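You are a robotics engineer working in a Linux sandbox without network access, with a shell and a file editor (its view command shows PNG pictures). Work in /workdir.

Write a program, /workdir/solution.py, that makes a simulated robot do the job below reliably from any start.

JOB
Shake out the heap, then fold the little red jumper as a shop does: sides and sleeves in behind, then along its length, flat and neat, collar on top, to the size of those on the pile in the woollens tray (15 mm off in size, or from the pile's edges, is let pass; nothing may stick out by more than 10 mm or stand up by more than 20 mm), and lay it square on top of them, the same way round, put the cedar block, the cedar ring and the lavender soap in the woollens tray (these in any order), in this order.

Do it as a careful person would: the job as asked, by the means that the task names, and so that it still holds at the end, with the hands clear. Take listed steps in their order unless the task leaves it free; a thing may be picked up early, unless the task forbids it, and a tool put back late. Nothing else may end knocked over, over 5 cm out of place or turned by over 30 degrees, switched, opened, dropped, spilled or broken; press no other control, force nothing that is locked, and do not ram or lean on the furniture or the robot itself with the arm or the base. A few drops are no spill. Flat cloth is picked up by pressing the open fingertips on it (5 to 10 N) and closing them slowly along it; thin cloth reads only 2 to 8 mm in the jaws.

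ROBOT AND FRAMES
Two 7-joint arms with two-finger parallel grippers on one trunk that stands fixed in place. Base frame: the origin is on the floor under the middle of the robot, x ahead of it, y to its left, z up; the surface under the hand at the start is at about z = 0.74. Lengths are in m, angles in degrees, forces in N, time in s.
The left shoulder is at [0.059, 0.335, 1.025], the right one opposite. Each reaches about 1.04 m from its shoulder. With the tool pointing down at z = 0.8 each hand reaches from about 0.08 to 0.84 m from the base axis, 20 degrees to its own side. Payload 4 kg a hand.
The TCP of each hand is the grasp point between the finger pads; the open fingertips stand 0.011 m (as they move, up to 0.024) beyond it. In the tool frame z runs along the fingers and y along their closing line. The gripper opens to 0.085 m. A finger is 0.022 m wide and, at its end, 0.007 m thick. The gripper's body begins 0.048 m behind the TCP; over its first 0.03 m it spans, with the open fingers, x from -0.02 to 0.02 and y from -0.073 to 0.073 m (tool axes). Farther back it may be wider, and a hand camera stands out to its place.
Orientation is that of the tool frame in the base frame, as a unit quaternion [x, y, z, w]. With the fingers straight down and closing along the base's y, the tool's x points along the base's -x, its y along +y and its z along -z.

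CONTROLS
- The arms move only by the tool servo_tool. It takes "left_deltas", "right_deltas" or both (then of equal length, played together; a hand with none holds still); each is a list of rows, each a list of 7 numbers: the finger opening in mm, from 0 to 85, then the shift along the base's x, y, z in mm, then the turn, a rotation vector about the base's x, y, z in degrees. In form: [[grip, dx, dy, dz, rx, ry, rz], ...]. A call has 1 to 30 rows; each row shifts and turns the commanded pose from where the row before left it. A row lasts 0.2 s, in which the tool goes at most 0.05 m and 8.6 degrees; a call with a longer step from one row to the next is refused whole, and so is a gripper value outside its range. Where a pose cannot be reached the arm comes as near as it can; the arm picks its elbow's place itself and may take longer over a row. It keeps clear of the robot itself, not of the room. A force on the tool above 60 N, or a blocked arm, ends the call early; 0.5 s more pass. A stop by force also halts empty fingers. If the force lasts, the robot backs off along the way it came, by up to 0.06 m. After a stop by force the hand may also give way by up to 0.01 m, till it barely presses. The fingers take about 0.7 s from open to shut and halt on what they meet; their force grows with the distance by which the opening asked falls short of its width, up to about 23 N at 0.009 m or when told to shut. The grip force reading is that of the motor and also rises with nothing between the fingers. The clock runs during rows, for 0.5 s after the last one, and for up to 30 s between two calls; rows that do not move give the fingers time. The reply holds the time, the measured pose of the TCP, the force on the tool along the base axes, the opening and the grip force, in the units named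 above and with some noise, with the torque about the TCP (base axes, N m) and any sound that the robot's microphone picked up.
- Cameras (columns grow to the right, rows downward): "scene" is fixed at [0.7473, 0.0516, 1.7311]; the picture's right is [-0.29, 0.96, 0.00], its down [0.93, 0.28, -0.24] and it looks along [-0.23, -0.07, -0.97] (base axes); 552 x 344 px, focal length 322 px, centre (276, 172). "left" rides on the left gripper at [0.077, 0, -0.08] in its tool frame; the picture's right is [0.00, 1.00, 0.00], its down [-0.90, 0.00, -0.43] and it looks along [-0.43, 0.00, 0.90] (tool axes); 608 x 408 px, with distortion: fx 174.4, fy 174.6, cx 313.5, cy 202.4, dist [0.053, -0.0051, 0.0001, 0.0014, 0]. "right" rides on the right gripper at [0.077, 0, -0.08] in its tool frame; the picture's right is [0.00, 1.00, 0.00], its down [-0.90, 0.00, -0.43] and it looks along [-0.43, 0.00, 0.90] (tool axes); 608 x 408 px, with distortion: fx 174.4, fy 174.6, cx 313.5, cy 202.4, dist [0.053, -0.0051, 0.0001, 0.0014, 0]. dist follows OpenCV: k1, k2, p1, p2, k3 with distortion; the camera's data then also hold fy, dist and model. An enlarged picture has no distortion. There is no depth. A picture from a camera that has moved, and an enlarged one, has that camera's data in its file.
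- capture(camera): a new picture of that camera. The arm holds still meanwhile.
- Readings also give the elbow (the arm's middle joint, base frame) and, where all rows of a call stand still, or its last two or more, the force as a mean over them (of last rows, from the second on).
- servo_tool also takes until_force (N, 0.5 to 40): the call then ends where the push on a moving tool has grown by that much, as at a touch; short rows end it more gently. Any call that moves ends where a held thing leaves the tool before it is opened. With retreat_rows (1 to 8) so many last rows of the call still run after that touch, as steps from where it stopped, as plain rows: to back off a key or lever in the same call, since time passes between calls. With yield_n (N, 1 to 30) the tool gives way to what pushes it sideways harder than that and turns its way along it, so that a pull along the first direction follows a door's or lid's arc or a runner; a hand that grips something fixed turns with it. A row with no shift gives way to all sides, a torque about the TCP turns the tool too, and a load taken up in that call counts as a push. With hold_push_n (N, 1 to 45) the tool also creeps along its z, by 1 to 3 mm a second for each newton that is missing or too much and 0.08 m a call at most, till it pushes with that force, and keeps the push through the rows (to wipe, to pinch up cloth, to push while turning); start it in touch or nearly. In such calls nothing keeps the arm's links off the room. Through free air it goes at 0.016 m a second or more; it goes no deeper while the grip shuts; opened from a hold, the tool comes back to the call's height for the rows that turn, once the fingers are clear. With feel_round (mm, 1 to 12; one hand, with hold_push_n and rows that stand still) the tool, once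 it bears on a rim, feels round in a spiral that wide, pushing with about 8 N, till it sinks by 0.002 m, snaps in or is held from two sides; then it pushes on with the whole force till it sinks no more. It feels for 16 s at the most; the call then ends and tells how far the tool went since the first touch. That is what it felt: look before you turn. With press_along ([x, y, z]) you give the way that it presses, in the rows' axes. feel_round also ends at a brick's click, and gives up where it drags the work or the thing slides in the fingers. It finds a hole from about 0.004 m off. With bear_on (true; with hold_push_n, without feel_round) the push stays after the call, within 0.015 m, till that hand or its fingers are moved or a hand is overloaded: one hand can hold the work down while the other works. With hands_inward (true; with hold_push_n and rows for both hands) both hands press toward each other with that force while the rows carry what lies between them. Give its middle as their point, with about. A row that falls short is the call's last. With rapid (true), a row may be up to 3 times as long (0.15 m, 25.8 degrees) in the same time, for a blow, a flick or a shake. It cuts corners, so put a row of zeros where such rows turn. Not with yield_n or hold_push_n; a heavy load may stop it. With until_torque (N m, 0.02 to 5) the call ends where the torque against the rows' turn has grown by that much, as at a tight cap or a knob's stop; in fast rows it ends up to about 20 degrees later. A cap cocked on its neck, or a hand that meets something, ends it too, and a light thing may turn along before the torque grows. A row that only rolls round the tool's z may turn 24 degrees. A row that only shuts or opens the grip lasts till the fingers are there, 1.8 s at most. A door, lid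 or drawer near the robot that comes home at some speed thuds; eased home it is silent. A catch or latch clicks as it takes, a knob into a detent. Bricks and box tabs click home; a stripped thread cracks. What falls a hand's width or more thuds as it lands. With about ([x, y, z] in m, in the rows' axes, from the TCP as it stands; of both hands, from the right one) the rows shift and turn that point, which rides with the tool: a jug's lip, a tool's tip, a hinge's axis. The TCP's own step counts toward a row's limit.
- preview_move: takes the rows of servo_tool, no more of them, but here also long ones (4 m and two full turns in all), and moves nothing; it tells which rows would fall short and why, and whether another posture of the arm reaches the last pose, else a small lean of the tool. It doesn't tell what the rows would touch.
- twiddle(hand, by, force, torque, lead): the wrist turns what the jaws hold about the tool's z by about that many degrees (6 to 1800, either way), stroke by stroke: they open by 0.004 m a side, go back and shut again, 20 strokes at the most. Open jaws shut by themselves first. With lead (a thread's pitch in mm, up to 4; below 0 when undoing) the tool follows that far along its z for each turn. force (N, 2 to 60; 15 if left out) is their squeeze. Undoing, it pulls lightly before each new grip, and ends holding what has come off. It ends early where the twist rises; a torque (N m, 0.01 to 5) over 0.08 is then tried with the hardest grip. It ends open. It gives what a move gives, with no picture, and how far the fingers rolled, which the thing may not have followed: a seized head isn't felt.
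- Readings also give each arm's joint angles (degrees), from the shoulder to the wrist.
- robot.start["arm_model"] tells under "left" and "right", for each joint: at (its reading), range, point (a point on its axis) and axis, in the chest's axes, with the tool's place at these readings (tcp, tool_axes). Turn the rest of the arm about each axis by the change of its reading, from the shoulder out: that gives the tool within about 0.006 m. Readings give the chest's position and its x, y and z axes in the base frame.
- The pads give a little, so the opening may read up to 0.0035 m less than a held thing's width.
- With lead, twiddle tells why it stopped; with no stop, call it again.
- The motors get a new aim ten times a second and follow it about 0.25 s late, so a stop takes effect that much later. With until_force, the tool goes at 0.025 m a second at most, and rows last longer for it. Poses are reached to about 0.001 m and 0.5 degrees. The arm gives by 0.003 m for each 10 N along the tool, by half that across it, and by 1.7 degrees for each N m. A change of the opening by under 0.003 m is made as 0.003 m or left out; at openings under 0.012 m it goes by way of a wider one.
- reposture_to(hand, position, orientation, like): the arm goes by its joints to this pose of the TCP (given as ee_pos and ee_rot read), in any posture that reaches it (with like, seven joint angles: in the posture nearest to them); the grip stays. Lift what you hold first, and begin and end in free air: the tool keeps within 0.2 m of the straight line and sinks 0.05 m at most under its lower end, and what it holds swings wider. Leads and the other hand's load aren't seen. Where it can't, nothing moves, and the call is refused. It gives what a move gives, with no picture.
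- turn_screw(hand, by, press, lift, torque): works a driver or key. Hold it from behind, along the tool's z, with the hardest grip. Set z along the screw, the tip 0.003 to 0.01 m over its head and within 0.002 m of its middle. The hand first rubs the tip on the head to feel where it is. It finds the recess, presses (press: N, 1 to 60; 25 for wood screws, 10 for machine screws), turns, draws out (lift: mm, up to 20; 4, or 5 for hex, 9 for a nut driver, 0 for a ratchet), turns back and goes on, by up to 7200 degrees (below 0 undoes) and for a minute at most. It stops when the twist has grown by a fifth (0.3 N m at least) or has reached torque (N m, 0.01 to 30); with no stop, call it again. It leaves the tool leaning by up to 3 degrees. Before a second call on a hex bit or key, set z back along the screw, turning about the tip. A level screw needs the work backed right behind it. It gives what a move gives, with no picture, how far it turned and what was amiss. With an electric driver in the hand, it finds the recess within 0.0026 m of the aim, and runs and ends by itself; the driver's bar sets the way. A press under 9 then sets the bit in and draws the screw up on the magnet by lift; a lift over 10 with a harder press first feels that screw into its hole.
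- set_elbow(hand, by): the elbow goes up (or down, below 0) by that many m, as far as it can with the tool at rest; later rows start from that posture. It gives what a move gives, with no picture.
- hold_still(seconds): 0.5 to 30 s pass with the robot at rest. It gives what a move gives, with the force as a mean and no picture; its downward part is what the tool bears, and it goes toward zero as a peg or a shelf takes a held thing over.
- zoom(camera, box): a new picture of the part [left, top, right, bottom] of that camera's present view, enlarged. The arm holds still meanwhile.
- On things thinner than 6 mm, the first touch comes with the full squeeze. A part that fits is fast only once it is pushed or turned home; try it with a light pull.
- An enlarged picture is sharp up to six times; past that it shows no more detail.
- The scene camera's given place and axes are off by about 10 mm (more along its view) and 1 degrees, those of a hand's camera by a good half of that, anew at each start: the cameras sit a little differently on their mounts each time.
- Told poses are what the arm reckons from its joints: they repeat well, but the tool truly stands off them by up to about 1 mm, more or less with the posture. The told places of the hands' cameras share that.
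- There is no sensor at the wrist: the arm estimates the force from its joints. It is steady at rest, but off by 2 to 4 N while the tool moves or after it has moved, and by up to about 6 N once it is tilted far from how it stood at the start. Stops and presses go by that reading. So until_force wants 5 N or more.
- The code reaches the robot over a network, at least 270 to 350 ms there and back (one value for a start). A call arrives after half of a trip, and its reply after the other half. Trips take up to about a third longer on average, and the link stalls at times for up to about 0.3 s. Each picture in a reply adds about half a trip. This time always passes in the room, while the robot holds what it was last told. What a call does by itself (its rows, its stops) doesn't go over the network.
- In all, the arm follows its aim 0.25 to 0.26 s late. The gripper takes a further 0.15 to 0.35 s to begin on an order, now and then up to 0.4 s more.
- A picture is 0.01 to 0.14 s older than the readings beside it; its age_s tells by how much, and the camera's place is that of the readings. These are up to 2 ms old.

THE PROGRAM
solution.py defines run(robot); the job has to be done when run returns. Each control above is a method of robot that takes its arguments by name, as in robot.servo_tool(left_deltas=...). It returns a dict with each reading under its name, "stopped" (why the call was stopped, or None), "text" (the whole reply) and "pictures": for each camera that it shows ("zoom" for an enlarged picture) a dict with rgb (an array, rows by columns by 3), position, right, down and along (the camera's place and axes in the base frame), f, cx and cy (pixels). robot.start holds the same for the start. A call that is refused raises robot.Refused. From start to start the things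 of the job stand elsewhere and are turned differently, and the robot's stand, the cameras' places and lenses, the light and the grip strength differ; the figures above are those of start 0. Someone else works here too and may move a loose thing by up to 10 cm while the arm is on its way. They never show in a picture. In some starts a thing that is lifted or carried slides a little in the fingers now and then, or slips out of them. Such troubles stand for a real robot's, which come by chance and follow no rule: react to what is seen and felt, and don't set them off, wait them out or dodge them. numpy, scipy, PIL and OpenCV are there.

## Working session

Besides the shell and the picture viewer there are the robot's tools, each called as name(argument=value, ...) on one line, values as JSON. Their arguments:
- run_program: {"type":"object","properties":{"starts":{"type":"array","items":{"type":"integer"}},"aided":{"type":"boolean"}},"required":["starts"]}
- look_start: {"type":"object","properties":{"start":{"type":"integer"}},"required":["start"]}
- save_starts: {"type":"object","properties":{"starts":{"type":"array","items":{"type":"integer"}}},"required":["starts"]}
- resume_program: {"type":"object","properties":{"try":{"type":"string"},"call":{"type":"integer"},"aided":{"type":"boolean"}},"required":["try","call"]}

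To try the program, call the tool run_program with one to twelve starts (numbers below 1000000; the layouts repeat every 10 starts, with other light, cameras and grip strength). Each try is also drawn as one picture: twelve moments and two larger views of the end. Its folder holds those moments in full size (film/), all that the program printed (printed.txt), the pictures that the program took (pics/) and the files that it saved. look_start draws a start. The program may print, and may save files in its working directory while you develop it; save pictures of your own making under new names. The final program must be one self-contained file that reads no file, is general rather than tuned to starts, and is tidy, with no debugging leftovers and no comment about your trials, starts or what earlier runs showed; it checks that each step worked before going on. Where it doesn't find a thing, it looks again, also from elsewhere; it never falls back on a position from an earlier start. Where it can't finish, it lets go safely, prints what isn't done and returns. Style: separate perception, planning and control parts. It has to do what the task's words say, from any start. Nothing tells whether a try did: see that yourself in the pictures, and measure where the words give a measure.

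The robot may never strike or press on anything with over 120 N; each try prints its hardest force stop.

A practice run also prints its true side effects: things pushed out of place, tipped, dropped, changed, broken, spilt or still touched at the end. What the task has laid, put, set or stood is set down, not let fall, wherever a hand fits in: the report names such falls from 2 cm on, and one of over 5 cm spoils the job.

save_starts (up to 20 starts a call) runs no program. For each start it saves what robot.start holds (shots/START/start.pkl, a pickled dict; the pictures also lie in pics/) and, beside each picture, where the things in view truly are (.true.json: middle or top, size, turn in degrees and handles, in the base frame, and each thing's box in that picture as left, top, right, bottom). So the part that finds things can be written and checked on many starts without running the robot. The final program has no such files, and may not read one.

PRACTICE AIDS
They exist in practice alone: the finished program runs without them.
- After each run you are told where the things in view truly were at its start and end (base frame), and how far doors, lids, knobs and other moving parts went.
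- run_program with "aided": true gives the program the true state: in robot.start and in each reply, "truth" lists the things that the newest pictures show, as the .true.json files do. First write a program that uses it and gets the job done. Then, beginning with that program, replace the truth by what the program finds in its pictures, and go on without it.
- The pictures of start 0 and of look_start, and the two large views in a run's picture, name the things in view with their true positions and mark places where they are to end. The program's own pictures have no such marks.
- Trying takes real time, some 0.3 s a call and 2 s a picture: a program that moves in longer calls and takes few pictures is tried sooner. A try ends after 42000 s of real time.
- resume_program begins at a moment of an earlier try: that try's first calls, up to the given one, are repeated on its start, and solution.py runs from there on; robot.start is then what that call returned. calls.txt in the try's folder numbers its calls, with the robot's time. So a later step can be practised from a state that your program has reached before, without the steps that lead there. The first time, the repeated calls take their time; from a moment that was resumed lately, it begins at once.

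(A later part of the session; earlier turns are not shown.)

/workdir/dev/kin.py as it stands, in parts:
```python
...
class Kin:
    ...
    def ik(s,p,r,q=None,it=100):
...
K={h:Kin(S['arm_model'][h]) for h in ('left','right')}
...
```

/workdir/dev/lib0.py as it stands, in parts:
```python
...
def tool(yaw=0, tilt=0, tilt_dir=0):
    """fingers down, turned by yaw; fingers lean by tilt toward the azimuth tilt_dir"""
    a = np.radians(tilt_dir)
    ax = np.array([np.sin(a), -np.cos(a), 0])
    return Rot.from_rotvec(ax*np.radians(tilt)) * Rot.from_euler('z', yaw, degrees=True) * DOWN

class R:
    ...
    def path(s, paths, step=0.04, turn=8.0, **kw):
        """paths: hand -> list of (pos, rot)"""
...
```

View /workdir/dev/m.png

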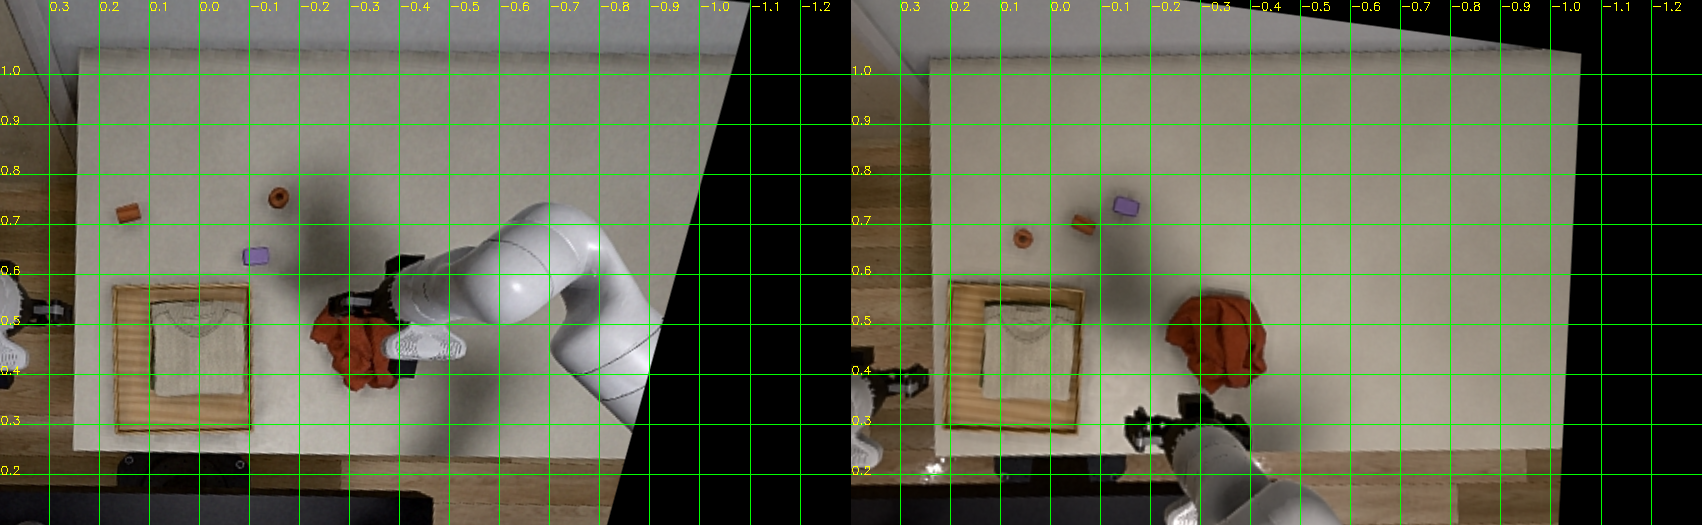

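run_program(starts=[0,1,2,3,4,5,6,7,8,9])

```text
start 0: the program ran to its end; ended at 78 s after 43 calls; force stops 0; side effects: none; picture: runs/003_start0/film.png
truly, at the start (base frame, m): little red jumper middle [0.471, -0.312, 0.764], its own corners (two of the hem, then the upper outer ends) [[0.484, -0.216, 0.745], [0.559, -0.398, 0.743], [0.496, -0.355, 0.748], [0.416, -0.318, 0.743]], the middle of its top edge [0.537, -0.288, 0.741], 20% lying open; cedar block middle [0.666, 0.179, 0.75], turned -82.0 degrees; woollens tray top [0.415, 0.075, 0.745], turned -88.0 degrees; cedar ring middle [0.631, -0.098, 0.748], turned 74.0 degrees; lavender soap middle [0.717, -0.227, 0.75], turned -65.0 degrees; folded jumper middle [0.435, 0.045, 0.783], turned -87.0 degrees; folded jumper middle [0.439, 0.053, 0.758], turned -90.0 degrees; woollens tray middle [0.415, 0.075, 0.751], turned -88.0 degrees
truly, at the end (base frame, m): little red jumper middle [0.471, -0.312, 0.764], its own corners (two of the hem, then the upper outer ends) [[0.484, -0.216, 0.745], [0.559, -0.398, 0.743], [0.496, -0.355, 0.748], [0.416, -0.318, 0.743]], the middle of its top edge [0.537, -0.288, 0.741], 20% lying open; cedar block middle [0.666, 0.179, 0.75], turned -82.0 degrees; woollens tray top [0.415, 0.075, 0.745], turned -88.0 degrees; cedar ring middle [0.631, -0.098, 0.748], turned 74.0 degrees; lavender soap middle [0.717, -0.227, 0.75], turned -65.0 degrees
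 L[0.3503, 0.3999, 1.1003] w0.0851 F[-2.7, 0.2, 0.3] R[0.45, -0.6197, 0.7743] w0.0205 F[-0.1, -1.2, -2.3] stop=None pics=[]
[31] servo_tool real 1.4s sim 57.2 L[0.3503, 0.3999, 1.1003] w0.0851 F[-2.9, 0.3, 0.1] R[0.4499, -0.6197, 0.7743] w0.0205 F[0.0, -1.2, -2.4] stop=None pics=[]
[32] servo_tool real 3.4s sim 59.7 L[0.3503, 0.3999, 1.1003] w0.0851 F[-2.8, 0.4, 0.2] R[0.4498, -0.6195, 0.7638] w0.0205 F[-0.3, -0.3, 1.2] stop=stopped in row 8 (right hand): the force on the tool changed by as much as was asked; the commanded pose now lies on the row's line, as far along as the tool got pics=[]
[33] servo_tool real 2.2s sim 61.1 L[0.3503, 0.3999, 1.1003] w0.0851 F[-2.9, 0.3, 0.1] R[0.4498, -0.6195, 0.7638] w0.0205 F[-0.2, -0.3, 0.9] stop=None pics=[]
[34] servo_tool real 2.0s sim 62.8 L[0.3502, 0.4, 1.1003] w0.0851 F[-2.7, 0.3, 0.1] R[0.4498, -0.6195, 0.7637] w0.0205 F[-0.7, -0.1, 4.8] stop=None pics=[]
[35] servo_tool real 2.0s sim 64.4 L[0.3502, 0.4001, 1.1003] w0.0851 F[-2.8, 0.2, 0.2] R[0.4498, -0.6195, 0.7637] w0.0205 F[-1.5, 0.6, 8.5] stop=None pics=[]
[36] servo_tool real 2.2s sim 66.0 L[0.3503, 0.3999, 1.1003] w0.0851 F[-2.9, 0.2, 0.2] R[0.4497, -0.6197, 0.7697] w0.0205 F[-0.1, -0.7, -1.6] stop=None pics=[]
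[37] servo_tool real 2.6s sim 67.6 L[0.3503, 0.3999, 1.1003] w0.0851 F[-3.0, 0.0, -0.3] R[0.4499, -0.62, 0.7748] w0.0 F[-0.8, -0.1, -1.1] stop=None pics=[]
[38] servo_tool real 1.6s sim 68.6 L[0.3503, 0.3999, 1.1003] w0.0851 F[-3.0, 0.2, -0.2] R[0.4499, -0.62, 0.7748] w0.0 F[-0.7, -0.1, -0.9] stop=None pics=[]
[39] servo_tool real 4.2s sim 71.2 L[0.3503, 0.3999, 1.1003] w0.0851 F[-2.8, 0.0, -0.1] R[0.4497, -0.6195, 0.7636] w0.0 F[-0.6, -0.5, 1.6] stop=stopped in row 9 (right hand): the force on the tool changed by as much as was asked; the commanded pose now lies on the row's line, as far along as the tool got pics=[]
[40] servo_tool real 2.7s sim 72.6 L[0.3503, 0.3999, 1.1003] w0.0851 F[-2.8, 0.0, 0.0] R[0.4499, -0.6197, 0.7636] w0.0 F[-0.3, -0.7, 1.4] stop=None pics=[]
[41] servo_tool real 2.4s sim 74.2 L[0.3502, 0.4, 1.1003] w0.0851 F[-2.9, -0.1, -0.1] R[0.4498, -0.6197, 0.7635] w0.0 F[-1.4, -0.1, 4.8] stop=None pics=[]
[42] servo_tool real 3.1s sim 75.8 L[0.3502, 0.4001, 1.1003] w0.0851 F[-2.6, 0.0, 0.1] R[0.4498, -0.6197, 0.7635] w0.0 F[-2.3, 0.5, 8.5] stop=None pics=[]
[43] servo_tool real 2.4s sim 77.5 L[0.3503, 0.3999, 1.1003] w0.0851 F[-2.7, 0.3, 0.3] R[0.45, -0.6199, 0.7696] w0.0 F[0.4, -1.5, -1.4] stop=None pics=[]
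T1 1798420867.2773259

start 1: the program ran to its end; ended at 18 s after 8 calls; force stops 0; side effects: none; picture: runs/003_start1/film.png
truly, at the start (base frame, m): little red jumper middle [0.471, -0.312, 0.764], its own corners (two of the hem, then the upper outer ends) [[0.484, -0.216, 0.745], [0.559, -0.398, 0.743], [0.496, -0.355, 0.748], [0.416, -0.318, 0.743]], the middle of its top edge [0.537, -0.288, 0.741], 20% lying open; cedar block middle [0.66, 0.085, 0.75], turned -47.0 degrees; woollens tray top [0.418, 0.028, 0.745], turned -93.0 degrees; cedar ring middle [0.698, -0.065, 0.748], turned 66.0 degrees; lavender soap middle [0.693, 0.004, 0.75], turned -81.0 degrees; folded jumper middle [0.435, -0.004, 0.783], turned -92.0 degrees; folded jumper middle [0.444, 0.004, 0.758], turned -95.0 degrees; woollens tray middle [0.418, 0.028, 0.751], turned -93.0 degrees
truly, at the end (base frame, m): little red jumper middle [0.471, -0.312, 0.764], its own corners (two of the hem, then the upper outer ends) [[0.484, -0.216, 0.745], [0.559, -0.398, 0.743], [0.496, -0.355, 0.748], [0.416, -0.318, 0.743]], the middle of its top edge [0.537, -0.288, 0.741], 20% lying open; cedar block middle [0.66, 0.085, 0.75], turned -47.0 degrees; woollens tray top [0.418, 0.028, 0.745], turned -93.0 degrees; cedar ring middle [0.698, -0.065, 0.748], turned 66.0 degrees; lavender soap middle [0.693, 0.004, 0.75], turned -81.0 degrees
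T0 1798420747.7345595 2
[1] servo_tool real 3.8s sim 2.5 L[0.3498, 0.3999, 1.1] w0.0853 F[-0.5, 1.0, 1.6] R[0.5, -0.1202, 1.05] w0.0853 F[2.5, 0.3, -1.3] stop=None pics=[]
[2] capture real 1.3s sim 2.5 L[0.3498, 0.3999, 1.1] w0.0853 F[-0.5, 1.0, 1.6] R[0.5, -0.1202, 1.05] w0.0853 F[2.5, 0.3, -1.3] stop=None pics=['right']
[3] servo_tool real 4.6s sim 6.2 L[0.3499, 0.3999, 1.0998] w0.0853 F[-0.9, 1.1, 2.0] R[0.6204, -0.079, 0.9801] w0.0853 F[3.4, -0.4, -2.8] stop=None pics=[]
[4] capture real 1.7s sim 6.2 L[0.3499, 0.3999, 1.0998] w0.0853 F[-0.9, 1.1, 2.0] R[0.6204, -0.079, 0.9801] w0.0853 F[3.4, -0.4, -2.8] stop=None pics=['right']
[5] servo_tool real 8.2s sim 12.0 L[0.35, 0.3999, 1.0998] w0.0853 F[-1.4, 0.6, 1.8] R[0.6206, -0.0802, 0.9802] w0.0853 F[0.7, 0.2, -1.9] stop=None pics=[]
[6] capture real 1.9s sim 12.0 L[0.35, 0.3999, 1.0998] w0.0853 F[-1.4, 0.6, 1.8] R[0.6206, -0.0802, 0.9802] w0.0853 F[0.7, 0.2, -1.9] stop=None pics=['right']
[7] servo_tool real 6.5s sim 17.0 L[0.35, 0.3999, 1.0998] w0.0853 F[-0.1, 0.1, 1.1] R[0.45, -0.6192, 0.9008] w0.0853 F[2.1, -0.1, 0.0] stop=None pics=[]
[8] capture real 1.4s sim 17.0 L[0.35, 0.3999, 1.0998] w0.0853 F[-0.1, 0.1, 1.1] R[0.45, -0.6192, 0.9008] w0.0853 F[2.1, -0.1, 0.0] stop=None pics=['scene']
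T1 1798420777.207194

start 2: the program ran to its end; ended at 18 s after 8 calls; force stops 0; side effects: none; picture: runs/003_start2/film.png
truly, at the start (base frame, m): little red jumper middle [0.464, -0.33, 0.763], its own corners (two of the hem, then the upper outer ends) [[0.377, -0.369, 0.742], [0.375, -0.301, 0.743], [0.463, -0.256, 0.753], [0.527, -0.364, 0.745]], the middle of its top edge [0.486, -0.276, 0.742], 20% lying open; cedar block middle [0.716, 0.087, 0.75], turned -68.0 degrees; woollens tray top [0.417, 0.051, 0.745], turned -93.0 degrees; cedar ring middle [0.626, -0.067, 0.748], turned 59.0 degrees; lavender soap middle [0.699, -0.081, 0.75], turned -91.0 degrees; folded jumper middle [0.434, 0.019, 0.783], turned -92.0 degrees; folded jumper middle [0.443, 0.027, 0.758], turned -95.0 degrees; woollens tray middle [0.417, 0.051, 0.751], turned -93.0 degrees
truly, at the end (base frame, m): little red jumper middle [0.464, -0.33, 0.763], its own corners (two of the hem, then the upper outer ends) [[0.377, -0.369, 0.742], [0.375, -0.301, 0.743], [0.463, -0.256, 0.753], [0.527, -0.364, 0.745]], the middle of its top edge [0.486, -0.276, 0.742], 20% lying open; cedar block middle [0.716, 0.087, 0.75], turned -68.0 degrees; woollens tray top [0.417, 0.051, 0.745], turned -93.0 degrees; cedar ring middle [0.626, -0.067, 0.748], turned 59.0 degrees; lavender soap middle [0.699, -0.081, 0.75], turned -91.0 degrees
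T0 1798420768.1626523 2
[1] servo_tool real 2.8s sim 2.0 L[0.3494, 0.3992, 1.0998] w0.0853 F[1.8, -0.9, 1.9] R[0.4996, -0.1199, 1.0499] w0.0853 F[-1.0, -0.1, 0.1] stop=None pics=[]
[2] capture real 2.0s sim 2.0 L[0.3494, 0.3992, 1.0998] w0.0853 F[1.8, -0.9, 1.9] R[0.4996, -0.1199, 1.0499] w0.0853 F[-1.0, -0.1, 0.1] stop=None pics=['right']
[3] servo_tool real 4.8s sim 5.9 L[0.3495, 0.3995, 1.1002] w0.0853 F[2.7, 0.3, 1.5] R[0.6199, -0.0804, 0.9795] w0.0853 F[-1.7, 0.0, 1.3] stop=None pics=[]
[4] capture real 1.8s sim 5.9 L[0.3495, 0.3995, 1.1002] w0.0853 F[2.7, 0.3, 1.5] R[0.6199, -0.0804, 0.9795] w0.0853 F[-1.7, 0.0, 1.3] stop=None pics=['right']
[5] servo_tool real 8.7s sim 11.8 L[0.3495, 0.3994, 1.1002] w0.0853 F[2.8, 0.3, 1.6] R[0.6199, -0.0809, 0.9798] w0.0853 F[-0.5, 1.6, 1.4] stop=None pics=[]
[6] capture real 2.0s sim 11.8 L[0.3495, 0.3994, 1.1002] w0.0853 F[2.8, 0.3, 1.6] R[0.6199, -0.0809, 0.9798] w0.0853 F[-0.5, 1.6, 1.4] stop=None pics=['right']
[7] servo_tool real 7.0s sim 17.0 L[0.3496, 0.3994, 1.1002] w0.0853 F[0.2, -1.3, 3.2] R[0.4514, -0.6188, 0.9004] w0.0853 F[-1.8, 1.0, -0.1] stop=None pics=[]
[8] capture real 1.6s sim 17.0 L[0.3496, 0.3994, 1.1002] w0.0853 F[0.2, -1.3, 3.2] R[0.4514, -0.6188, 0.9004] w0.0853 F[-1.8, 1.0, -0.1] stop=None pics=['scene']
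T1 1798420798.900623

start 3: the program ran to its end; ended at 20 s after 8 calls; force stops 0; side effects: none; picture: runs/003_start3/film.png
truly, at the start (base frame, m): little red jumper middle [0.464, -0.33, 0.763], its own corners (two of the hem, then the upper outer ends) [[0.377, -0.369, 0.742], [0.375, -0.301, 0.743], [0.463, -0.256, 0.753], [0.527, -0.364, 0.745]], the middle of its top edge [0.486, -0.276, 0.742], 20% lying open; cedar block middle [0.713, 0.145, 0.75], turned -75.0 degrees; woollens tray top [0.429, 0.034, 0.745], turned -88.0 degrees; cedar ring middle [0.747, -0.148, 0.748], turned 127.0 degrees; lavender soap middle [0.632, -0.105, 0.75], turned -85.0 degrees; folded jumper middle [0.449, 0.005, 0.783], turned -87.0 degrees; folded jumper middle [0.453, 0.013, 0.758], turned -90.0 degrees; woollens tray middle [0.429, 0.034, 0.751], turned -88.0 degrees
truly, at the end (base frame, m): little red jumper middle [0.464, -0.33, 0.763], its own corners (two of the hem, then the upper outer ends) [[0.377, -0.369, 0.742], [0.375, -0.301, 0.743], [0.463, -0.256, 0.753], [0.527, -0.364, 0.745]], the middle of its top edge [0.486, -0.276, 0.742], 20% lying open; cedar block middle [0.713, 0.145, 0.75], turned -75.0 degrees; woollens tray top [0.429, 0.034, 0.745], turned -88.0 degrees; cedar ring middle [0.747, -0.148, 0.748], turned 127.0 degrees; lavender soap middle [0.632, -0.105, 0.75], turned -85.0 degrees
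T0 1798420747.4707534 2
[1] servo_tool real 6.0s sim 4.4 L[0.3507, 0.3992, 1.1001] w0.0852 F[-1.4, -1.5, -1.0] R[0.4998, -0.12, 1.0505] w0.0852 F[0.7, 1.3, 0.9] stop=None pics=[]
[2] capture real 1.3s sim 4.4 L[0.3507, 0.3992, 1.1001] w0.0852 F[-1.4, -1.5, -1.0] R[0.4998, -0.12, 1.0505] w0.0852 F[0.7, 1.3, 0.9] stop=None pics=['right']
[3] servo_tool real 4.9s sim 8.2 L[0.3507, 0.3992, 1.1001] w0.0852 F[-1.0, -1.5, 0.1] R[0.6202, -0.0804, 0.9796] w0.0852 F[0.9, 0.7, 0.0] stop=None pics=[]
[4] capture real 1.7s sim 8.2 L[0.3507, 0.3992, 1.1001] w0.0852 F[-1.0, -1.5, 0.1] R[0.6202, -0.0804, 0.9796] w0.0852 F[0.9, 0.7, 0.0] stop=None pics=['right']
[5] servo_tool real 7.6s sim 13.9 L[0.3507, 0.3992, 1.1001] w0.0852 F[-1.6, -1.2, 0.6] R[0.6197, -0.0812, 0.9795] w0.0852 F[1.4, 0.6, 0.2] stop=None pics=[]
[6] capture real 1.9s sim 13.9 L[0.3507, 0.3992, 1.1001] w0.0852 F[-1.6, -1.2, 0.6] R[0.6197, -0.0812, 0.9795] w0.0852 F[1.4, 0.6, 0.2] stop=None pics=['right']
[7] servo_tool real 6.8s sim 19.1 L[0.3505, 0.3992, 1.1001] w0.0852 F[-0.9, -1.3, -0.3] R[0.4506, -0.6185, 0.9001] w0.0852 F[0.0, 1.8, -1.3] stop=None pics=[]
[8] capture real 1.4s sim 19.1 L[0.3505, 0.3992, 1.1001] w0.0852 F[-0.9, -1.3, -0.3] R[0.4506, -0.6185, 0.9001] w0.0852 F[0.0, 1.8, -1.3] stop=None pics=['scene']
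T1 1798420779.0388455

start 4: the program ran to its end; ended at 17 s after 8 calls; force stops 0; side effects: none; picture: runs/003_start4/film.png
truly, at the start (base frame, m): little red jumper middle [0.464, -0.33, 0.763], its own corners (two of the hem, then the upper outer ends) [[0.377, -0.369, 0.742], [0.375, -0.301, 0.743], [0.463, -0.256, 0.753], [0.527, -0.364, 0.745]], the middle of its top edge [0.486, -0.276, 0.742], 20% lying open; cedar block middle [0.733, 0.167, 0.75], turned -85.0 degrees; woollens tray top [0.412, 0.092, 0.745], turned -91.0 degrees; cedar ring middle [0.624, 0.024, 0.748], turned 102.0 degrees; lavender soap middle [0.7, -0.191, 0.75], turned -79.0 degrees; folded jumper middle [0.43, 0.061, 0.783], turned -89.0 degrees; folded jumper middle [0.437, 0.069, 0.758], turned -92.0 degrees; woollens tray middle [0.412, 0.092, 0.751], turned -91.0 degrees
truly, at the end (base frame, m): little red jumper middle [0.464, -0.33, 0.763], its own corners (two of the hem, then the upper outer ends) [[0.377, -0.369, 0.742], [0.375, -0.301, 0.743], [0.463, -0.256, 0.753], [0.527, -0.364, 0.745]], the middle of its top edge [0.486, -0.276, 0.742], 20% lying open; cedar block middle [0.733, 0.167, 0.75], turned -85.0 degrees; woollens tray top [0.412, 0.092, 0.745], turned -91.0 degrees; cedar ring middle [0.624, 0.024, 0.748], turned 102.0 degrees; lavender soap middle [0.7, -0.191, 0.75], turned -79.0 degrees
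T0 1798420747.6922476 2
[1] servo_tool real 6.2s sim 4.8 L[0.3497, 0.3999, 1.1005] w0.0853 F[0.2, 1.9, -0.2] R[0.5001, -0.1209, 1.0506] w0.0853 F[-0.5, -0.8, -0.9] stop=None pics=[]
[2] capture real 1.3s sim 4.8 L[0.3497, 0.3999, 1.1005] w0.0853 F[0.2, 1.9, -0.2] R[0.5001, -0.1209, 1.0506] w0.0853 F[-0.5, -0.8, -0.9] stop=None pics=['right']
[3] servo_tool real 4.0s sim 7.6 L[0.3497, 0.4, 1.1005] w0.0853 F[0.2, 2.1, -0.1] R[0.5237, -0.1145, 1.0342] w0.0853 F[0.8, -0.7, 1.2] stop=None pics=[]
[4] capture real 1.3s sim 7.6 L[0.3497, 0.4, 1.1005] w0.0853 F[0.2, 2.1, -0.1] R[0.5237, -0.1145, 1.0342] w0.0853 F[0.8, -0.7, 1.2] stop=None pics=['right']
[5] servo_tool real 5.1s sim 11.6 L[0.3497, 0.4, 1.1005] w0.0853 F[0.1, 1.7, 0.0] R[0.6201, -0.0779, 0.9798] w0.0853 F[0.4, -2.4, 0.7] stop=None pics=[]
[6] capture real 1.9s sim 11.6 L[0.3497, 0.4, 1.1005] w0.0853 F[0.1, 1.7, 0.0] R[0.6201, -0.0779, 0.9798] w0.0853 F[0.4, -2.4, 0.7] stop=None pics=['right']
[7] servo_tool real 6.4s sim 16.6 L[0.3497, 0.4003, 1.1004] w0.0853 F[-0.7, 1.4, 0.5] R[0.4508, -0.6189, 0.9003] w0.0853 F[-0.6, -0.7, 1.1] stop=None pics=[]
[8] capture real 1.4s sim 16.6 L[0.3497, 0.4003, 1.1004] w0.0853 F[-0.7, 1.4, 0.5] R[0.4508, -0.6189, 0.9003] w0.0853 F[-0.6, -0.7, 1.1] stop=None pics=['scene']
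T1 1798420775.3381438

start 5: the program ran to its end; ended at 18 s after 8 calls; force stops 0; side effects: none; picture: runs/003_start5/film.png
truly, at the start (base frame, m): little red jumper middle [0.459, -0.318, 0.764], its own corners (two of the hem, then the upper outer ends) [[0.446, -0.414, 0.745], [0.371, -0.232, 0.743], [0.435, -0.275, 0.748], [0.514, -0.312, 0.743]], the middle of its top edge [0.393, -0.342, 0.741], 20% lying open; cedar block middle [0.636, 0.142, 0.75], turned -99.0 degrees; woollens tray top [0.413, 0.005, 0.745], turned -93.0 degrees; cedar ring middle [0.697, 0.074, 0.748], turned 53.0 degrees; lavender soap middle [0.679, -0.115, 0.75], turned -91.0 degrees; folded jumper middle [0.431, -0.026, 0.783], turned -91.0 degrees; folded jumper middle [0.438, -0.018, 0.758], turned -94.0 degrees; woollens tray middle [0.413, 0.005, 0.751], turned -93.0 degrees
truly, at the end (base frame, m): little red jumper middle [0.459, -0.318, 0.764], its own corners (two of the hem, then the upper outer ends) [[0.446, -0.414, 0.745], [0.371, -0.232, 0.743], [0.435, -0.275, 0.748], [0.514, -0.312, 0.743]], the middle of its top edge [0.393, -0.342, 0.741], 20% lying open; cedar block middle [0.636, 0.142, 0.75], turned -99.0 degrees; woollens tray top [0.413, 0.005, 0.745], turned -93.0 degrees; cedar ring middle [0.697, 0.074, 0.748], turned 53.0 degrees; lavender soap middle [0.679, -0.115, 0.75], turned -91.0 degrees
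T0 1798420769.3889415 2
[1] servo_tool real 3.3s sim 2.1 L[0.3493, 0.4003, 1.1003] w0.0851 F[1.1, 1.3, -0.5] R[0.4994, -0.1201, 1.0496] w0.0851 F[0.9, -3.0, -0.9] stop=None pics=[]
[2] capture real 1.5s sim 2.1 L[0.3493, 0.4003, 1.1003] w0.0851 F[1.1, 1.3, -0.5] R[0.4994, -0.1201, 1.0496] w0.0851 F[0.9, -3.0, -0.9] stop=None pics=['right']
[3] servo_tool real 4.8s sim 5.9 L[0.3497, 0.3999, 1.1004] w0.0851 F[1.2, 1.2, -0.2] R[0.62, -0.0803, 0.9803] w0.0851 F[-1.0, -0.5, 1.0] stop=None pics=[]
[4] capture real 1.8s sim 5.9 L[0.3497, 0.3999, 1.1004] w0.0851 F[1.2, 1.2, -0.2] R[0.62, -0.0803, 0.9803] w0.0851 F[-1.0, -0.5, 1.0] stop=None pics=['right']
[5] servo_tool real 8.6s sim 11.7 L[0.3497, 0.3998, 1.1003] w0.0851 F[1.8, 1.0, -0.3] R[0.6199, -0.0803, 0.9803] w0.0851 F[-0.5, -0.9, 0.5] stop=None pics=[]
[6] capture real 1.9s sim 11.7 L[0.3497, 0.3998, 1.1003] w0.0851 F[1.8, 1.0, -0.3] R[0.6199, -0.0803, 0.9803] w0.0851 F[-0.5, -0.9, 0.5] stop=None pics=['right']
[7] servo_tool real 6.9s sim 16.9 L[0.3496, 0.4, 1.1004] w0.0851 F[0.4, 1.5, 0.4] R[0.4506, -0.6195, 0.8997] w0.0851 F[1.5, -2.4, 1.7] stop=None pics=[]
[8] capture real 1.5s sim 16.9 L[0.3496, 0.4, 1.1004] w0.0851 F[0.4, 1.5, 0.4] R[0.4506, -0.6195, 0.8997] w0.0851 F[1.5, -2.4, 1.7] stop=None pics=['scene']
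T1 1798420799.559234

start 6: the program ran to its end; ended at 17 s after 8 calls; force stops 0; side effects: none; picture: runs/003_start6/film.png
truly, at the start (base frame, m): little red jumper middle [0.459, -0.318, 0.764], its own corners (two of the hem, then the upper outer ends) [[0.446, -0.414, 0.745], [0.371, -0.232, 0.743], [0.435, -0.275, 0.748], [0.514, -0.312, 0.743]], the middle of its top edge [0.393, -0.342, 0.741], 20% lying open; cedar block middle [0.639, 0.173, 0.75], turned -99.0 degrees; woollens tray top [0.429, 0.065, 0.745], turned -85.0 degrees; cedar ring middle [0.694, 0.071, 0.748], turned 86.0 degrees; lavender soap middle [0.692, -0.176, 0.75], turned -76.0 degrees; folded jumper middle [0.451, 0.037, 0.783], turned -84.0 degrees; folded jumper middle [0.453, 0.049, 0.758], turned -86.0 degrees; woollens tray middle [0.429, 0.065, 0.751], turned -85.0 degrees
truly, at the end (base frame, m): little red jumper middle [0.459, -0.318, 0.764], its own corners (two of the hem, then the upper outer ends) [[0.446, -0.414, 0.745], [0.371, -0.232, 0.743], [0.435, -0.275, 0.748], [0.514, -0.312, 0.743]], the middle of its top edge [0.393, -0.342, 0.741], 20% lying open; cedar block middle [0.639, 0.173, 0.75], turned -99.0 degrees; woollens tray top [0.429, 0.065, 0.745], turned -85.0 degrees; cedar ring middle [0.694, 0.071, 0.748], turned 86.0 degrees; lavender soap middle [0.692, -0.176, 0.75], turned -76.0 degrees
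T0 1798420747.6802454 2
[1] servo_tool real 2.9s sim 1.9 L[0.3497, 0.4004, 1.0997] w0.0851 F[-0.3, -1.3, -0.8] R[0.5007, -0.1207, 1.0502] w0.0851 F[-0.2, 1.0, -1.1] stop=None pics=[]
[2] capture real 1.5s sim 1.9 L[0.3497, 0.4004, 1.0997] w0.0851 F[-0.3, -1.3, -0.8] R[0.5007, -0.1207, 1.0502] w0.0851 F[-0.2, 1.0, -1.1] stop=None pics=['right']
[3] servo_tool real 4.5s sim 5.7 L[0.3499, 0.4001, 1.1001] w0.0851 F[-0.6, 0.4, 0.6] R[0.6188, -0.0788, 0.9792] w0.0851 F[-0.7, 1.6, 0.3] stop=None pics=[]
[4] capture real 2.1s sim 5.7 L[0.3499, 0.4001, 1.1001] w0.0851 F[-0.6, 0.4, 0.6] R[0.6188, -0.0788, 0.9792] w0.0851 F[-0.7, 1.6, 0.3] stop=None pics=['right']
[5] servo_tool real 8.3s sim 11.6 L[0.35, 0.4, 1.1001] w0.0851 F[-0.6, 0.3, 0.8] R[0.6209, -0.0817, 0.9788] w0.0851 F[-1.3, -1.4, -1.0] stop=None pics=[]
[6] capture real 2.1s sim 11.6 L[0.35, 0.4, 1.1001] w0.0851 F[-0.6, 0.3, 0.8] R[0.6209, -0.0817, 0.9788] w0.0851 F[-1.3, -1.4, -1.0] stop=None pics=['right']
[7] servo_tool real 6.6s sim 16.7 L[0.3501, 0.4002, 1.1] w0.0851 F[-2.1, 0.0, 1.5] R[0.4507, -0.6193, 0.8997] w0.0851 F[-1.6, 0.2, -1.2] stop=None pics=[]
[8] capture real 1.6s sim 16.7 L[0.3501, 0.4002, 1.1] w0.0851 F[-2.1, 0.0, 1.5] R[0.4507, -0.6193, 0.8997] w0.0851 F[-1.6, 0.2, -1.2] stop=None pics=['scene']
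T1 1798420777.2571971

start 7: the program ran to its end; ended at 18 s after 8 calls; force stops 0; side effects: none; picture: runs/003_start7/film.png
truly, at the start (base frame, m): little red jumper middle [0.464, -0.33, 0.763], its own corners (two of the hem, then the upper outer ends) [[0.377, -0.369, 0.742], [0.375, -0.301, 0.743], [0.463, -0.256, 0.753], [0.527, -0.364, 0.745]], the middle of its top edge [0.486, -0.276, 0.742], 20% lying open; cedar block middle [0.706, -0.055, 0.75], turned -114.0 degrees; woollens tray top [0.442, 0.087, 0.745], turned -93.0 degrees; cedar ring middle [0.68, 0.065, 0.748], turned 74.0 degrees; lavender soap middle [0.741, -0.14, 0.75], turned -107.0 degrees; folded jumper middle [0.459, 0.056, 0.783], turned -92.0 degrees; folded jumper middle [0.468, 0.063, 0.758], turned -95.0 degrees; woollens tray middle [0.442, 0.087, 0.751], turned -93.0 degrees
truly, at the end (base frame, m): little red jumper middle [0.464, -0.33, 0.763], its own corners (two of the hem, then the upper outer ends) [[0.377, -0.369, 0.742], [0.375, -0.301, 0.743], [0.463, -0.256, 0.753], [0.527, -0.364, 0.745]], the middle of its top edge [0.486, -0.276, 0.742], 20% lying open; cedar block middle [0.706, -0.055, 0.75], turned -114.0 degrees; woollens tray top [0.442, 0.087, 0.745], turned -93.0 degrees; cedar ring middle [0.68, 0.065, 0.748], turned 74.0 degrees; lavender soap middle [0.741, -0.14, 0.75], turned -107.0 degrees
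T0 1798420747.438096 2
[1] servo_tool real 7.6s sim 5.8 L[0.3502, 0.3998, 1.0994] w0.0852 F[-0.1, 1.4, -0.7] R[0.4992, -0.1218, 1.0497] w0.0852 F[0.2, 1.4, -2.1] stop=None pics=[]
[2] capture real 1.7s sim 5.8 L[0.3502, 0.3998, 1.0994] w0.0852 F[-0.1, 1.4, -0.7] R[0.4992, -0.1218, 1.0497] w0.0852 F[0.2, 1.4, -2.1] stop=None pics=['right']
[3] servo_tool real 3.6s sim 8.6 L[0.3502, 0.3997, 1.0995] w0.0852 F[-0.3, -0.1, -0.8] R[0.5236, -0.1142, 1.0348] w0.0852 F[2.9, 2.0, -1.1] stop=None pics=[]
[4] capture real 1.3s sim 8.6 L[0.3502, 0.3997, 1.0995] w0.0852 F[-0.3, -0.1, -0.8] R[0.5236, -0.1142, 1.0348] w0.0852 F[2.9, 2.0, -1.1] stop=None pics=['right']
[5] servo_tool real 5.0s sim 12.4 L[0.3503, 0.3998, 1.0994] w0.0852 F[0.4, 0.6, -0.3] R[0.6199, -0.0795, 0.9802] w0.0852 F[1.6, -0.1, -2.4] stop=None pics=[]
[6] capture real 1.9s sim 12.4 L[0.3503, 0.3998, 1.0994] w0.0852 F[0.4, 0.6, -0.3] R[0.6199, -0.0795, 0.9802] w0.0852 F[1.6, -0.1, -2.4] stop=None pics=['right']
[7] servo_tool real 6.4s sim 17.4 L[0.3501, 0.3995, 1.0996] w0.0852 F[1.2, 1.1, -1.1] R[0.4508, -0.6189, 0.9005] w0.0852 F[1.8, 0.3, 0.3] stop=None pics=[]
[8] capture real 1.1s sim 17.4 L[0.3501, 0.3995, 1.0996] w0.0852 F[1.2, 1.1, -1.1] R[0.4508, -0.6189, 0.9005] w0.0852 F[1.8, 0.3, 0.3] stop=None pics=['scene']
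T1 1798420776.03108

start 8: the program ran to its end; ended at 19 s after 8 calls; force stops 0; side effects: none; picture: runs/003_start8/film.png
truly, at the start (base frame, m): little red jumper middle [0.459, -0.317, 0.764], its own corners (two of the hem, then the upper outer ends) [[0.446, -0.414, 0.745], [0.371, -0.232, 0.743], [0.435, -0.275, 0.748], [0.514, -0.312, 0.743]], the middle of its top edge [0.393, -0.341, 0.741], 20% lying open; cedar block middle [0.69, 0.035, 0.75], turned -121.0 degrees; woollens tray top [0.418, 0.036, 0.745], turned -89.0 degrees; cedar ring middle [0.648, -0.092, 0.748], turned 117.0 degrees; lavender soap middle [0.737, -0.231, 0.75], turned -110.0 degrees; folded jumper middle [0.438, 0.006, 0.783], turned -87.0 degrees; folded jumper middle [0.443, 0.015, 0.758], turned -90.0 degrees; woollens tray middle [0.418, 0.036, 0.751], turned -89.0 degrees
truly, at the end (base frame, m): little red jumper middle [0.459, -0.317, 0.764], its own corners (two of the hem, then the upper outer ends) [[0.446, -0.414, 0.745], [0.371, -0.232, 0.743], [0.435, -0.275, 0.748], [0.514, -0.312, 0.743]], the middle of its top edge [0.393, -0.341, 0.741], 20% lying open; cedar block middle [0.69, 0.035, 0.75], turned -121.0 degrees; woollens tray top [0.418, 0.036, 0.745], turned -89.0 degrees; cedar ring middle [0.648, -0.092, 0.748], turned 117.0 degrees; lavender soap middle [0.737, -0.231, 0.75], turned -110.0 degrees
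T0 1798420769.441926 2
[1] servo_tool real 4.8s sim 3.6 L[0.3499, 0.4002, 1.1002] w0.0853 F[0.4, -0.7, -1.4] R[0.4998, -0.1207, 1.05] w0.0853 F[1.3, 0.6, -0.7] stop=None pics=[]
[2] capture real 1.4s sim 3.6 L[0.3499, 0.4002, 1.1002] w0.0853 F[0.4, -0.7, -1.4] R[0.4998, -0.1207, 1.05] w0.0853 F[1.3, 0.6, -0.7] stop=None pics=['right']
[3] servo_tool real 4.6s sim 7.3 L[0.3501, 0.3997, 1.1] w0.0853 F[0.5, 1.3, 0.1] R[0.6202, -0.0797, 0.9805] w0.0853 F[-0.8, 1.6, -0.4] stop=None pics=[]
[4] capture real 2.1s sim 7.3 L[0.3501, 0.3997, 1.1] w0.0853 F[0.5, 1.3, 0.1] R[0.6202, -0.0797, 0.9805] w0.0853 F[-0.8, 1.6, -0.4] stop=None pics=['right']
[5] servo_tool real 7.9s sim 13.0 L[0.3501, 0.3997, 1.1] w0.0853 F[0.4, 1.3, 0.2] R[0.6198, -0.0801, 0.9801] w0.0853 F[0.4, 0.1, -0.8] stop=None pics=[]
[6] capture real 2.0s sim 13.0 L[0.3501, 0.3997, 1.1] w0.0853 F[0.4, 1.3, 0.2] R[0.6198, -0.0801, 0.9801] w0.0853 F[0.4, 0.1, -0.8] stop=None pics=['right']
[7] servo_tool real 6.9s sim 18.1 L[0.35, 0.3998, 1.1] w0.0853 F[-0.4, -0.7, 0.4] R[0.4521, -0.6191, 0.901] w0.0853 F[1.2, 2.2, -0.4] stop=None pics=[]
[8] capture real 1.4s sim 18.1 L[0.35, 0.3998, 1.1] w0.0853 F[-0.4, -0.7, 0.4] R[0.4521, -0.6191, 0.901] w0.0853 F[1.2, 2.2, -0.4] stop=None pics=['scene']
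T1 1798420800.684752

start 9: the program ran to its end; ended at 19 s after 8 calls; force stops 0; side effects: none; picture: runs/003_start9/film.png
truly, at the start (base frame, m): little red jumper middle [0.471, -0.312, 0.764], its own corners (two of the hem, then the upper outer ends) [[0.484, -0.216, 0.745], [0.559, -0.398, 0.743], [0.496, -0.355, 0.748], [0.416, -0.318, 0.743]], the middle of its top edge [0.537, -0.288, 0.741], 20% lying open; cedar block middle [0.661, 0.156, 0.75], turned -52.0 degrees; woollens tray top [0.422, 0.082, 0.745], turned -83.0 degrees; cedar ring middle [0.654, -0.016, 0.748], turned 75.0 degrees; lavender soap middle [0.697, -0.087, 0.75], turned -78.0 degrees; folded jumper middle [0.445, 0.054, 0.783], turned -82.0 degrees; folded jumper middle [0.447, 0.069, 0.758], turned -85.0 degrees; woollens tray middle [0.422, 0.082, 0.751], turned -83.0 degrees
truly, at the end (base frame, m): little red jumper middle [0.471, -0.312, 0.764], its own corners (two of the hem, then the upper outer ends) [[0.484, -0.216, 0.745], [0.559, -0.398, 0.743], [0.496, -0.355, 0.748], [0.416, -0.318, 0.743]], the middle of its top edge [0.537, -0.288, 0.741], 20% lying open; cedar block middle [0.661, 0.156, 0.75], turned -52.0 degrees; woollens tray top [0.422, 0.082, 0.745], turned -83.0 degrees; cedar ring middle [0.654, -0.016, 0.748], turned 75.0 degrees; lavender soap middle [0.697, -0.087, 0.75], turned -78.0 degrees
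T0 1798420769.6647198 2
[1] servo_tool real 3.2s sim 2.4 L[0.3504, 0.3994, 1.0996] w0.0853 F[0.6, -0.3, 0.8] R[0.5003, -0.121, 1.05] w0.0853 F[-1.4, 2.6, 0.7] stop=None pics=[]
[2] capture real 1.4s sim 2.4 L[0.3504, 0.3994, 1.0996] w0.0853 F[0.6, -0.3, 0.8] R[0.5003, -0.121, 1.05] w0.0853 F[-1.4, 2.6, 0.7] stop=None pics=['right']
[3] servo_tool real 5.0s sim 6.3 L[0.3512, 0.3992, 1.1] w0.0853 F[0.0, -0.2, 0.7] R[0.6204, -0.0799, 0.9804] w0.0853 F[-0.2, -0.2, 0.3] stop=None pics=[]
[4] capture real 1.8s sim 6.3 L[0.3512, 0.3992, 1.1] w0.0853 F[0.0, -0.2, 0.7] R[0.6204, -0.0799, 0.9804] w0.0853 F[-0.2, -0.2, 0.3] stop=None pics=['right']
[5] servo_tool real 8.9s sim 12.9 L[0.3511, 0.3992, 1.1] w0.0853 F[0.1, -0.2, 0.8] R[0.6201, -0.0791, 0.9805] w0.0853 F[-1.0, 0.0, 0.7] stop=None pics=[]
[6] capture real 2.0s sim 12.9 L[0.3511, 0.3992, 1.1] w0.0853 F[0.1, -0.2, 0.8] R[0.6201, -0.0791, 0.9805] w0.0853 F[-1.0, 0.0, 0.7] stop=None pics=['right']
[7] servo_tool real 7.0s sim 17.9 L[0.3511, 0.3992, 1.1] w0.0853 F[0.1, -0.6, 1.2] R[0.4516, -0.6202, 0.8999] w0.0853 F[-0.1, 0.5, 1.8] stop=None pics=[]
[8] capture real 1.5s sim 17.9 L[0.3511, 0.3992, 1.1] w0.0853 F[0.1, -0.6, 1.2] R[0.4516, -0.6202, 0.8999] w0.0853 F[-0.1, 0.5, 1.8] stop=None pics=['scene']
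T1 1798420800.549991
```

```bash
cd /workdir; grep -H '^T[01]' runs/*/printed.txt; tail -5 dev/load.txt; cut -c1-20,80- runs/003_start0/printed.txt
```

```text
runs/003_start0/printed.txt:T0 1798420746.3131094 2
runs/003_start0/printed.txt:T1 1798420867.2773259
runs/003_start1/printed.txt:T0 1798420747.7345595 2
runs/003_start1/printed.txt:T1 1798420777.207194
runs/003_start2/printed.txt:T0 1798420768.1626523 2
runs/003_start2/printed.txt:T1 1798420798.900623
runs/003_start3/printed.txt:T0 1798420747.4707534 2
runs/003_start3/printed.txt:T1 1798420779.0388455
runs/003_start4/printed.txt:T0 1798420747.6922476 2
runs/003_start4/printed.txt:T1 1798420775.3381438
runs/003_start5/printed.txt:T0 1798420769.3889415 2
runs/003_start5/printed.txt:T1 1798420799.559234
runs/003_start6/printed.txt:T0 1798420747.6802454 2
runs/003_start6/printed.txt:T1 1798420777.2571971
runs/003_start7/printed.txt:T0 1798420747.438096 2
runs/003_start7/printed.txt:T1 1798420776.03108
runs/003_start8/printed.txt:T0 1798420769.441926 2
runs/003_start8/printed.txt:T1 1798420800.684752
runs/003_start9/printed.txt:T0 1798420769.6647198 2
runs/003_start9/printed.txt:T1 1798420800.549991
0.02 0.03 0.00 2/132 1458
0.02 0.03 0.00 2/132 1460
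0.02 0.03 0.00 3/129 1462
0.02 0.03 0.00 2/129 1464
0.02 0.03 0.00 1/129 1475
T0 1798420746.313109
[1] servo_tool real , -1.2] R[0.5003, -0.1211, 1.0499] w0.0851 F[-1.8, -2.1, -1.1] stop=None pics=[]
[2] capture real 1.41.2] R[0.5003, -0.1211, 1.0499] w0.0851 F[-1.8, -2.1, -1.1] stop=None pics=['right']
[3] servo_tool real , 0.0] R[0.6203, -0.0794, 0.9804] w0.0851 F[-1.0, -1.2, 0.0] stop=None pics=[]
[4] capture real 1.9.0] R[0.6203, -0.0794, 0.9804] w0.0851 F[-1.0, -1.2, 0.0] stop=None pics=['right']
[5] servo_tool real 6, 0.3] R[0.62, -0.0795, 0.9801] w0.0851 F[-0.4, -0.2, -0.2] stop=None pics=[]
[6] capture real 2.10.3] R[0.62, -0.0795, 0.9801] w0.0851 F[-0.4, -0.2, -0.2] stop=None pics=['right']
[7] servo_tool real 8, 0.3] R[0.451, -0.6198, 0.9005] w0.0851 F[-0.3, 0.7, -0.2] stop=None pics=[]
[8] capture real 1.40.3] R[0.451, -0.6198, 0.9005] w0.0851 F[-0.3, 0.7, -0.2] stop=None pics=['scene']
[9] servo_tool real 9, 0.2] R[0.4492, -0.6199, 0.7755] w0.0851 F[-0.3, 0.2, 0.8] stop=None pics=[]
[10] servo_tool real.8, 0.1] R[0.4495, -0.6194, 0.7756] w0.0851 F[1.0, 0.3, 0.4] stop=None pics=[]
[11] servo_tool real.2, -0.3] R[0.4499, -0.6201, 0.7505] w0.0851 F[0.1, 0.0, 2.7] stop=stopped in row 16 (right hand): the force on the tool changed by as much as was asked; the commanded pose now lies on the row's line, as far along as the tool got pics=[]
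[12] servo_tool real.2, -0.4] R[0.45, -0.62, 0.7505] w0.0851 F[0.3, 0.0, 2.5] stop=None pics=[]
[13] servo_tool real-0.4] R[0.45, -0.6201, 0.7505] w0.0851 F[-0.2, 0.1, 6.0] stop=None pics=[]
[14] servo_tool real.2, -0.3] R[0.4501, -0.6201, 0.7504] w0.0858 F[-1.1, 0.7, 10.0] stop=None pics=[]
[15] servo_tool real0, -0.4] R[0.4499, -0.6199, 0.7563] w0.0851 F[-0.7, 0.6, -1.8] stop=None pics=[]
[16] servo_tool real.3, -0.5] R[0.4496, -0.6195, 0.7745] w0.0605 F[0.4, -0.1, -1.4] stop=None pics=[]
[17] servo_tool real0, -0.4] R[0.4496, -0.6195, 0.7744] w0.0605 F[0.4, -0.2, -1.4] stop=None pics=[]
[18] servo_tool real2, -0.2] R[0.4496, -0.6201, 0.7586] w0.0605 F[-0.9, 0.4, 2.7] stop=stopped in row 11 (right hand): the force on the tool changed by as much as was asked; the commanded pose now lies on the row's line, as far along as the tool got pics=[]
[19] servo_tool real2, -0.1] R[0.4497, -0.6202, 0.7586] w0.0605 F[-0.8, 0.4, 2.4] stop=None pics=[]
[20] servo_tool real-0.2] R[0.4498, -0.6204, 0.7585] w0.0605 F[-1.3, 0.2, 5.7] stop=None pics=[]
[21] servo_tool real2, -0.1] R[0.4498, -0.6204, 0.7584] w0.0608 F[-2.1, 0.8, 9.4] stop=None pics=[]
[22] servo_tool real3, 0.0] R[0.4496, -0.62, 0.7646] w0.0605 F[-0.7, 0.0, -1.6] stop=None pics=[]
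[23] servo_tool real3, 0.0] R[0.4505, -0.6197, 0.7744] w0.0403 F[-2.0, -0.6, -1.9] stop=None pics=[]
[24] servo_tool real1, -0.1] R[0.4504, -0.6196, 0.7744] w0.0403 F[-2.0, -0.6, -1.7] stop=None pics=[]
[25] servo_tool real1, -0.2] R[0.4505, -0.6197, 0.7621] w0.0403 F[-0.8, -1.0, 1.6] stop=stopped in row 8 (right hand): the force on the tool changed by as much as was asked; the commanded pose now lies on the row's line, as far along as the tool got pics=[]
[26] servo_tool real3, 0.0] R[0.4505, -0.6198, 0.7621] w0.0403 F[-0.8, -1.0, 1.5] stop=None pics=[]
[27] servo_tool real0.1] R[0.4506, -0.6198, 0.7621] w0.0403 F[-1.6, -0.5, 5.0] stop=None pics=[]
[28] servo_tool real2, 0.0] R[0.4506, -0.6199, 0.762] w0.0403 F[-2.2, -0.2, 8.5] stop=None pics=[]
[29] servo_tool real3, 0.2] R[0.4503, -0.6202, 0.7682] w0.0403 F[1.0, -0.2, -0.7] stop=None pics=[]
[30] servo_tool real2, 0.3] R[0.45, -0.6197, 0.7743] w0.0205 F[-0.1, -1.2, -2.3] stop=None pics=[]
[31] servo_tool real3, 0.1] R[0.4499, -0.6197, 0.7743] w0.0205 F[0.0, -1.2, -2.4] stop=None pics=[]
[32] servo_tool real4, 0.2] R[0.4498, -0.6195, 0.7638] w0.0205 F[-0.3, -0.3, 1.2] stop=stopped in row 8 (right hand): the force on the tool changed by as much as was asked; the commanded pose now lies on the row's line, as far along as the tool got pics=[]
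[33] servo_tool real3, 0.1] R[0.4498, -0.6195, 0.7638] w0.0205 F[-0.2, -0.3, 0.9] stop=None pics=[]
[34] servo_tool real0.1] R[0.4498, -0.6195, 0.7637] w0.0205 F[-0.7, -0.1, 4.8] stop=None pics=[]
[35] servo_tool real2, 0.2] R[0.4498, -0.6195, 0.7637] w0.0205 F[-1.5, 0.6, 8.5] stop=None pics=[]
[36] servo_tool real2, 0.2] R[0.4497, -0.6197, 0.7697] w0.0205 F[-0.1, -0.7, -1.6] stop=None pics=[]
[37] servo_tool real0, -0.3] R[0.4499, -0.62, 0.7748] w0.0 F[-0.8, -0.1, -1.1] stop=None pics=[]
[38] servo_tool real2, -0.2] R[0.4499, -0.62, 0.7748] w0.0 F[-0.7, -0.1, -0.9] stop=None pics=[]
[39] servo_tool real0, -0.1] R[0.4497, -0.6195, 0.7636] w0.0 F[-0.6, -0.5, 1.6] stop=stopped in row 9 (right hand): the force on the tool changed by as much as was asked; the commanded pose now lies on the row's line, as far along as the tool got pics=[]
[40] servo_tool real0, 0.0] R[0.4499, -0.6197, 0.7636] w0.0 F[-0.3, -0.7, 1.4] stop=None pics=[]
[41] servo_tool real -0.1] R[0.4498, -0.6197, 0.7635] w0.0 F[-1.4, -0.1, 4.8] stop=None pics=[]
[42] servo_tool real0, 0.1] R[0.4498, -0.6197, 0.7635] w0.0 F[-2.3, 0.5, 8.5] stop=None pics=[]
[43] servo_tool real3, 0.3] R[0.45, -0.6199, 0.7696] w0.0 F[0.4, -1.5, -1.4] stop=None pics=[]
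T1 1798420867.277325
```

```bash
cd /workdir; python3 - <<'EOF'
import pickle,numpy as np,sys
sys.path.insert(0,'dev')
from kin import *
from lib0 import tool
for i in (0,1,4,7,16):
    s=pickle.load(open(f'shots/{i}/start.pkl','rb')); print(i,s['left_joint angles'],s['right_joint angles'])
for h,p,r in (('right',[0.46,-0.33,1.05],tool(180)),('left',[0.45,0.1,1.1],tool(180,30,-90)),('left',[0.45,0.1,1.1],tool(90,30,-90))):
    q=K[h].at.copy(); q[6]-=np.pi
    q,e=K[h].ik(np.array(p),r,q); print(h,np.degrees(q).round(),e)
# colour statistics
import cv2,json
for i in range(0,10):
    im=cv2.imread(f'runs/003_start{i}/pics/'+sorted(f for f in __import__('os').listdir(f'runs/003_start{i}/pics') if 'right.png' in f)[1])
    if i==0: ims=[]
    ims.append(im)
ims+= [np.zeros_like(ims[0])]*2
cv2.imwrite('dev/m.png',cv2.resize(np.vstack([np.hstack(ims[k:k+4]) for k in range(0,12,4)]),None,fx=0.7,fy=0.7,interpolation=cv2.INTER_AREA))
EOF
ls runs/003_start1/pics
```

```text
0 [-8.5, 19.5, -28.7, 80.0, 9.3, 82.9, 160.0] [-24.8, 33.1, -62.8, 86.5, 29.7, 78.6, 139.8]
1 [-13.1, 30.4, -49.5, 80.4, 23.1, 79.5, 143.4] [1.0, 22.1, -39.3, 84.6, 14.0, 78.3, 138.9]
4 [-37.1, 23.4, -63.6, 85.8, 21.0, 83.8, 153.2] [-30.2, 5.1, 11.3, 95.6, -1.0, 79.4, -138.4]
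7 [-1.5, 17.5, -36.0, 86.1, 10.4, 79.7, 144.9] [-34.0, 6.0, 9.2, 99.5, -1.0, 74.6, -136.6]
16 [-33.8, 23.8, -61.1, 85.5, 21.1, 83.0, 152.4] [-26.8, 5.3, 14.3, 97.4, -1.4, 77.4, -138.6]
right [-46.  27. -69.  89.  25.  81. -25.] 2.3448467562734674e-05
left [-17.  16. -37.  89. -20.  70. -12.] 2.456334042654448e-05
left [-28.  20. -54.  89. -13.  68.  71.] 7.397918686728521e-05
000_left.json
000_left.png
000_right.json
000_right.png
000_scene.json
000_scene.png
002_right.json
002_right.png
005_right.json
005_right.png
008_right.json
008_right.png
011_scene.json
011_scene.png
```

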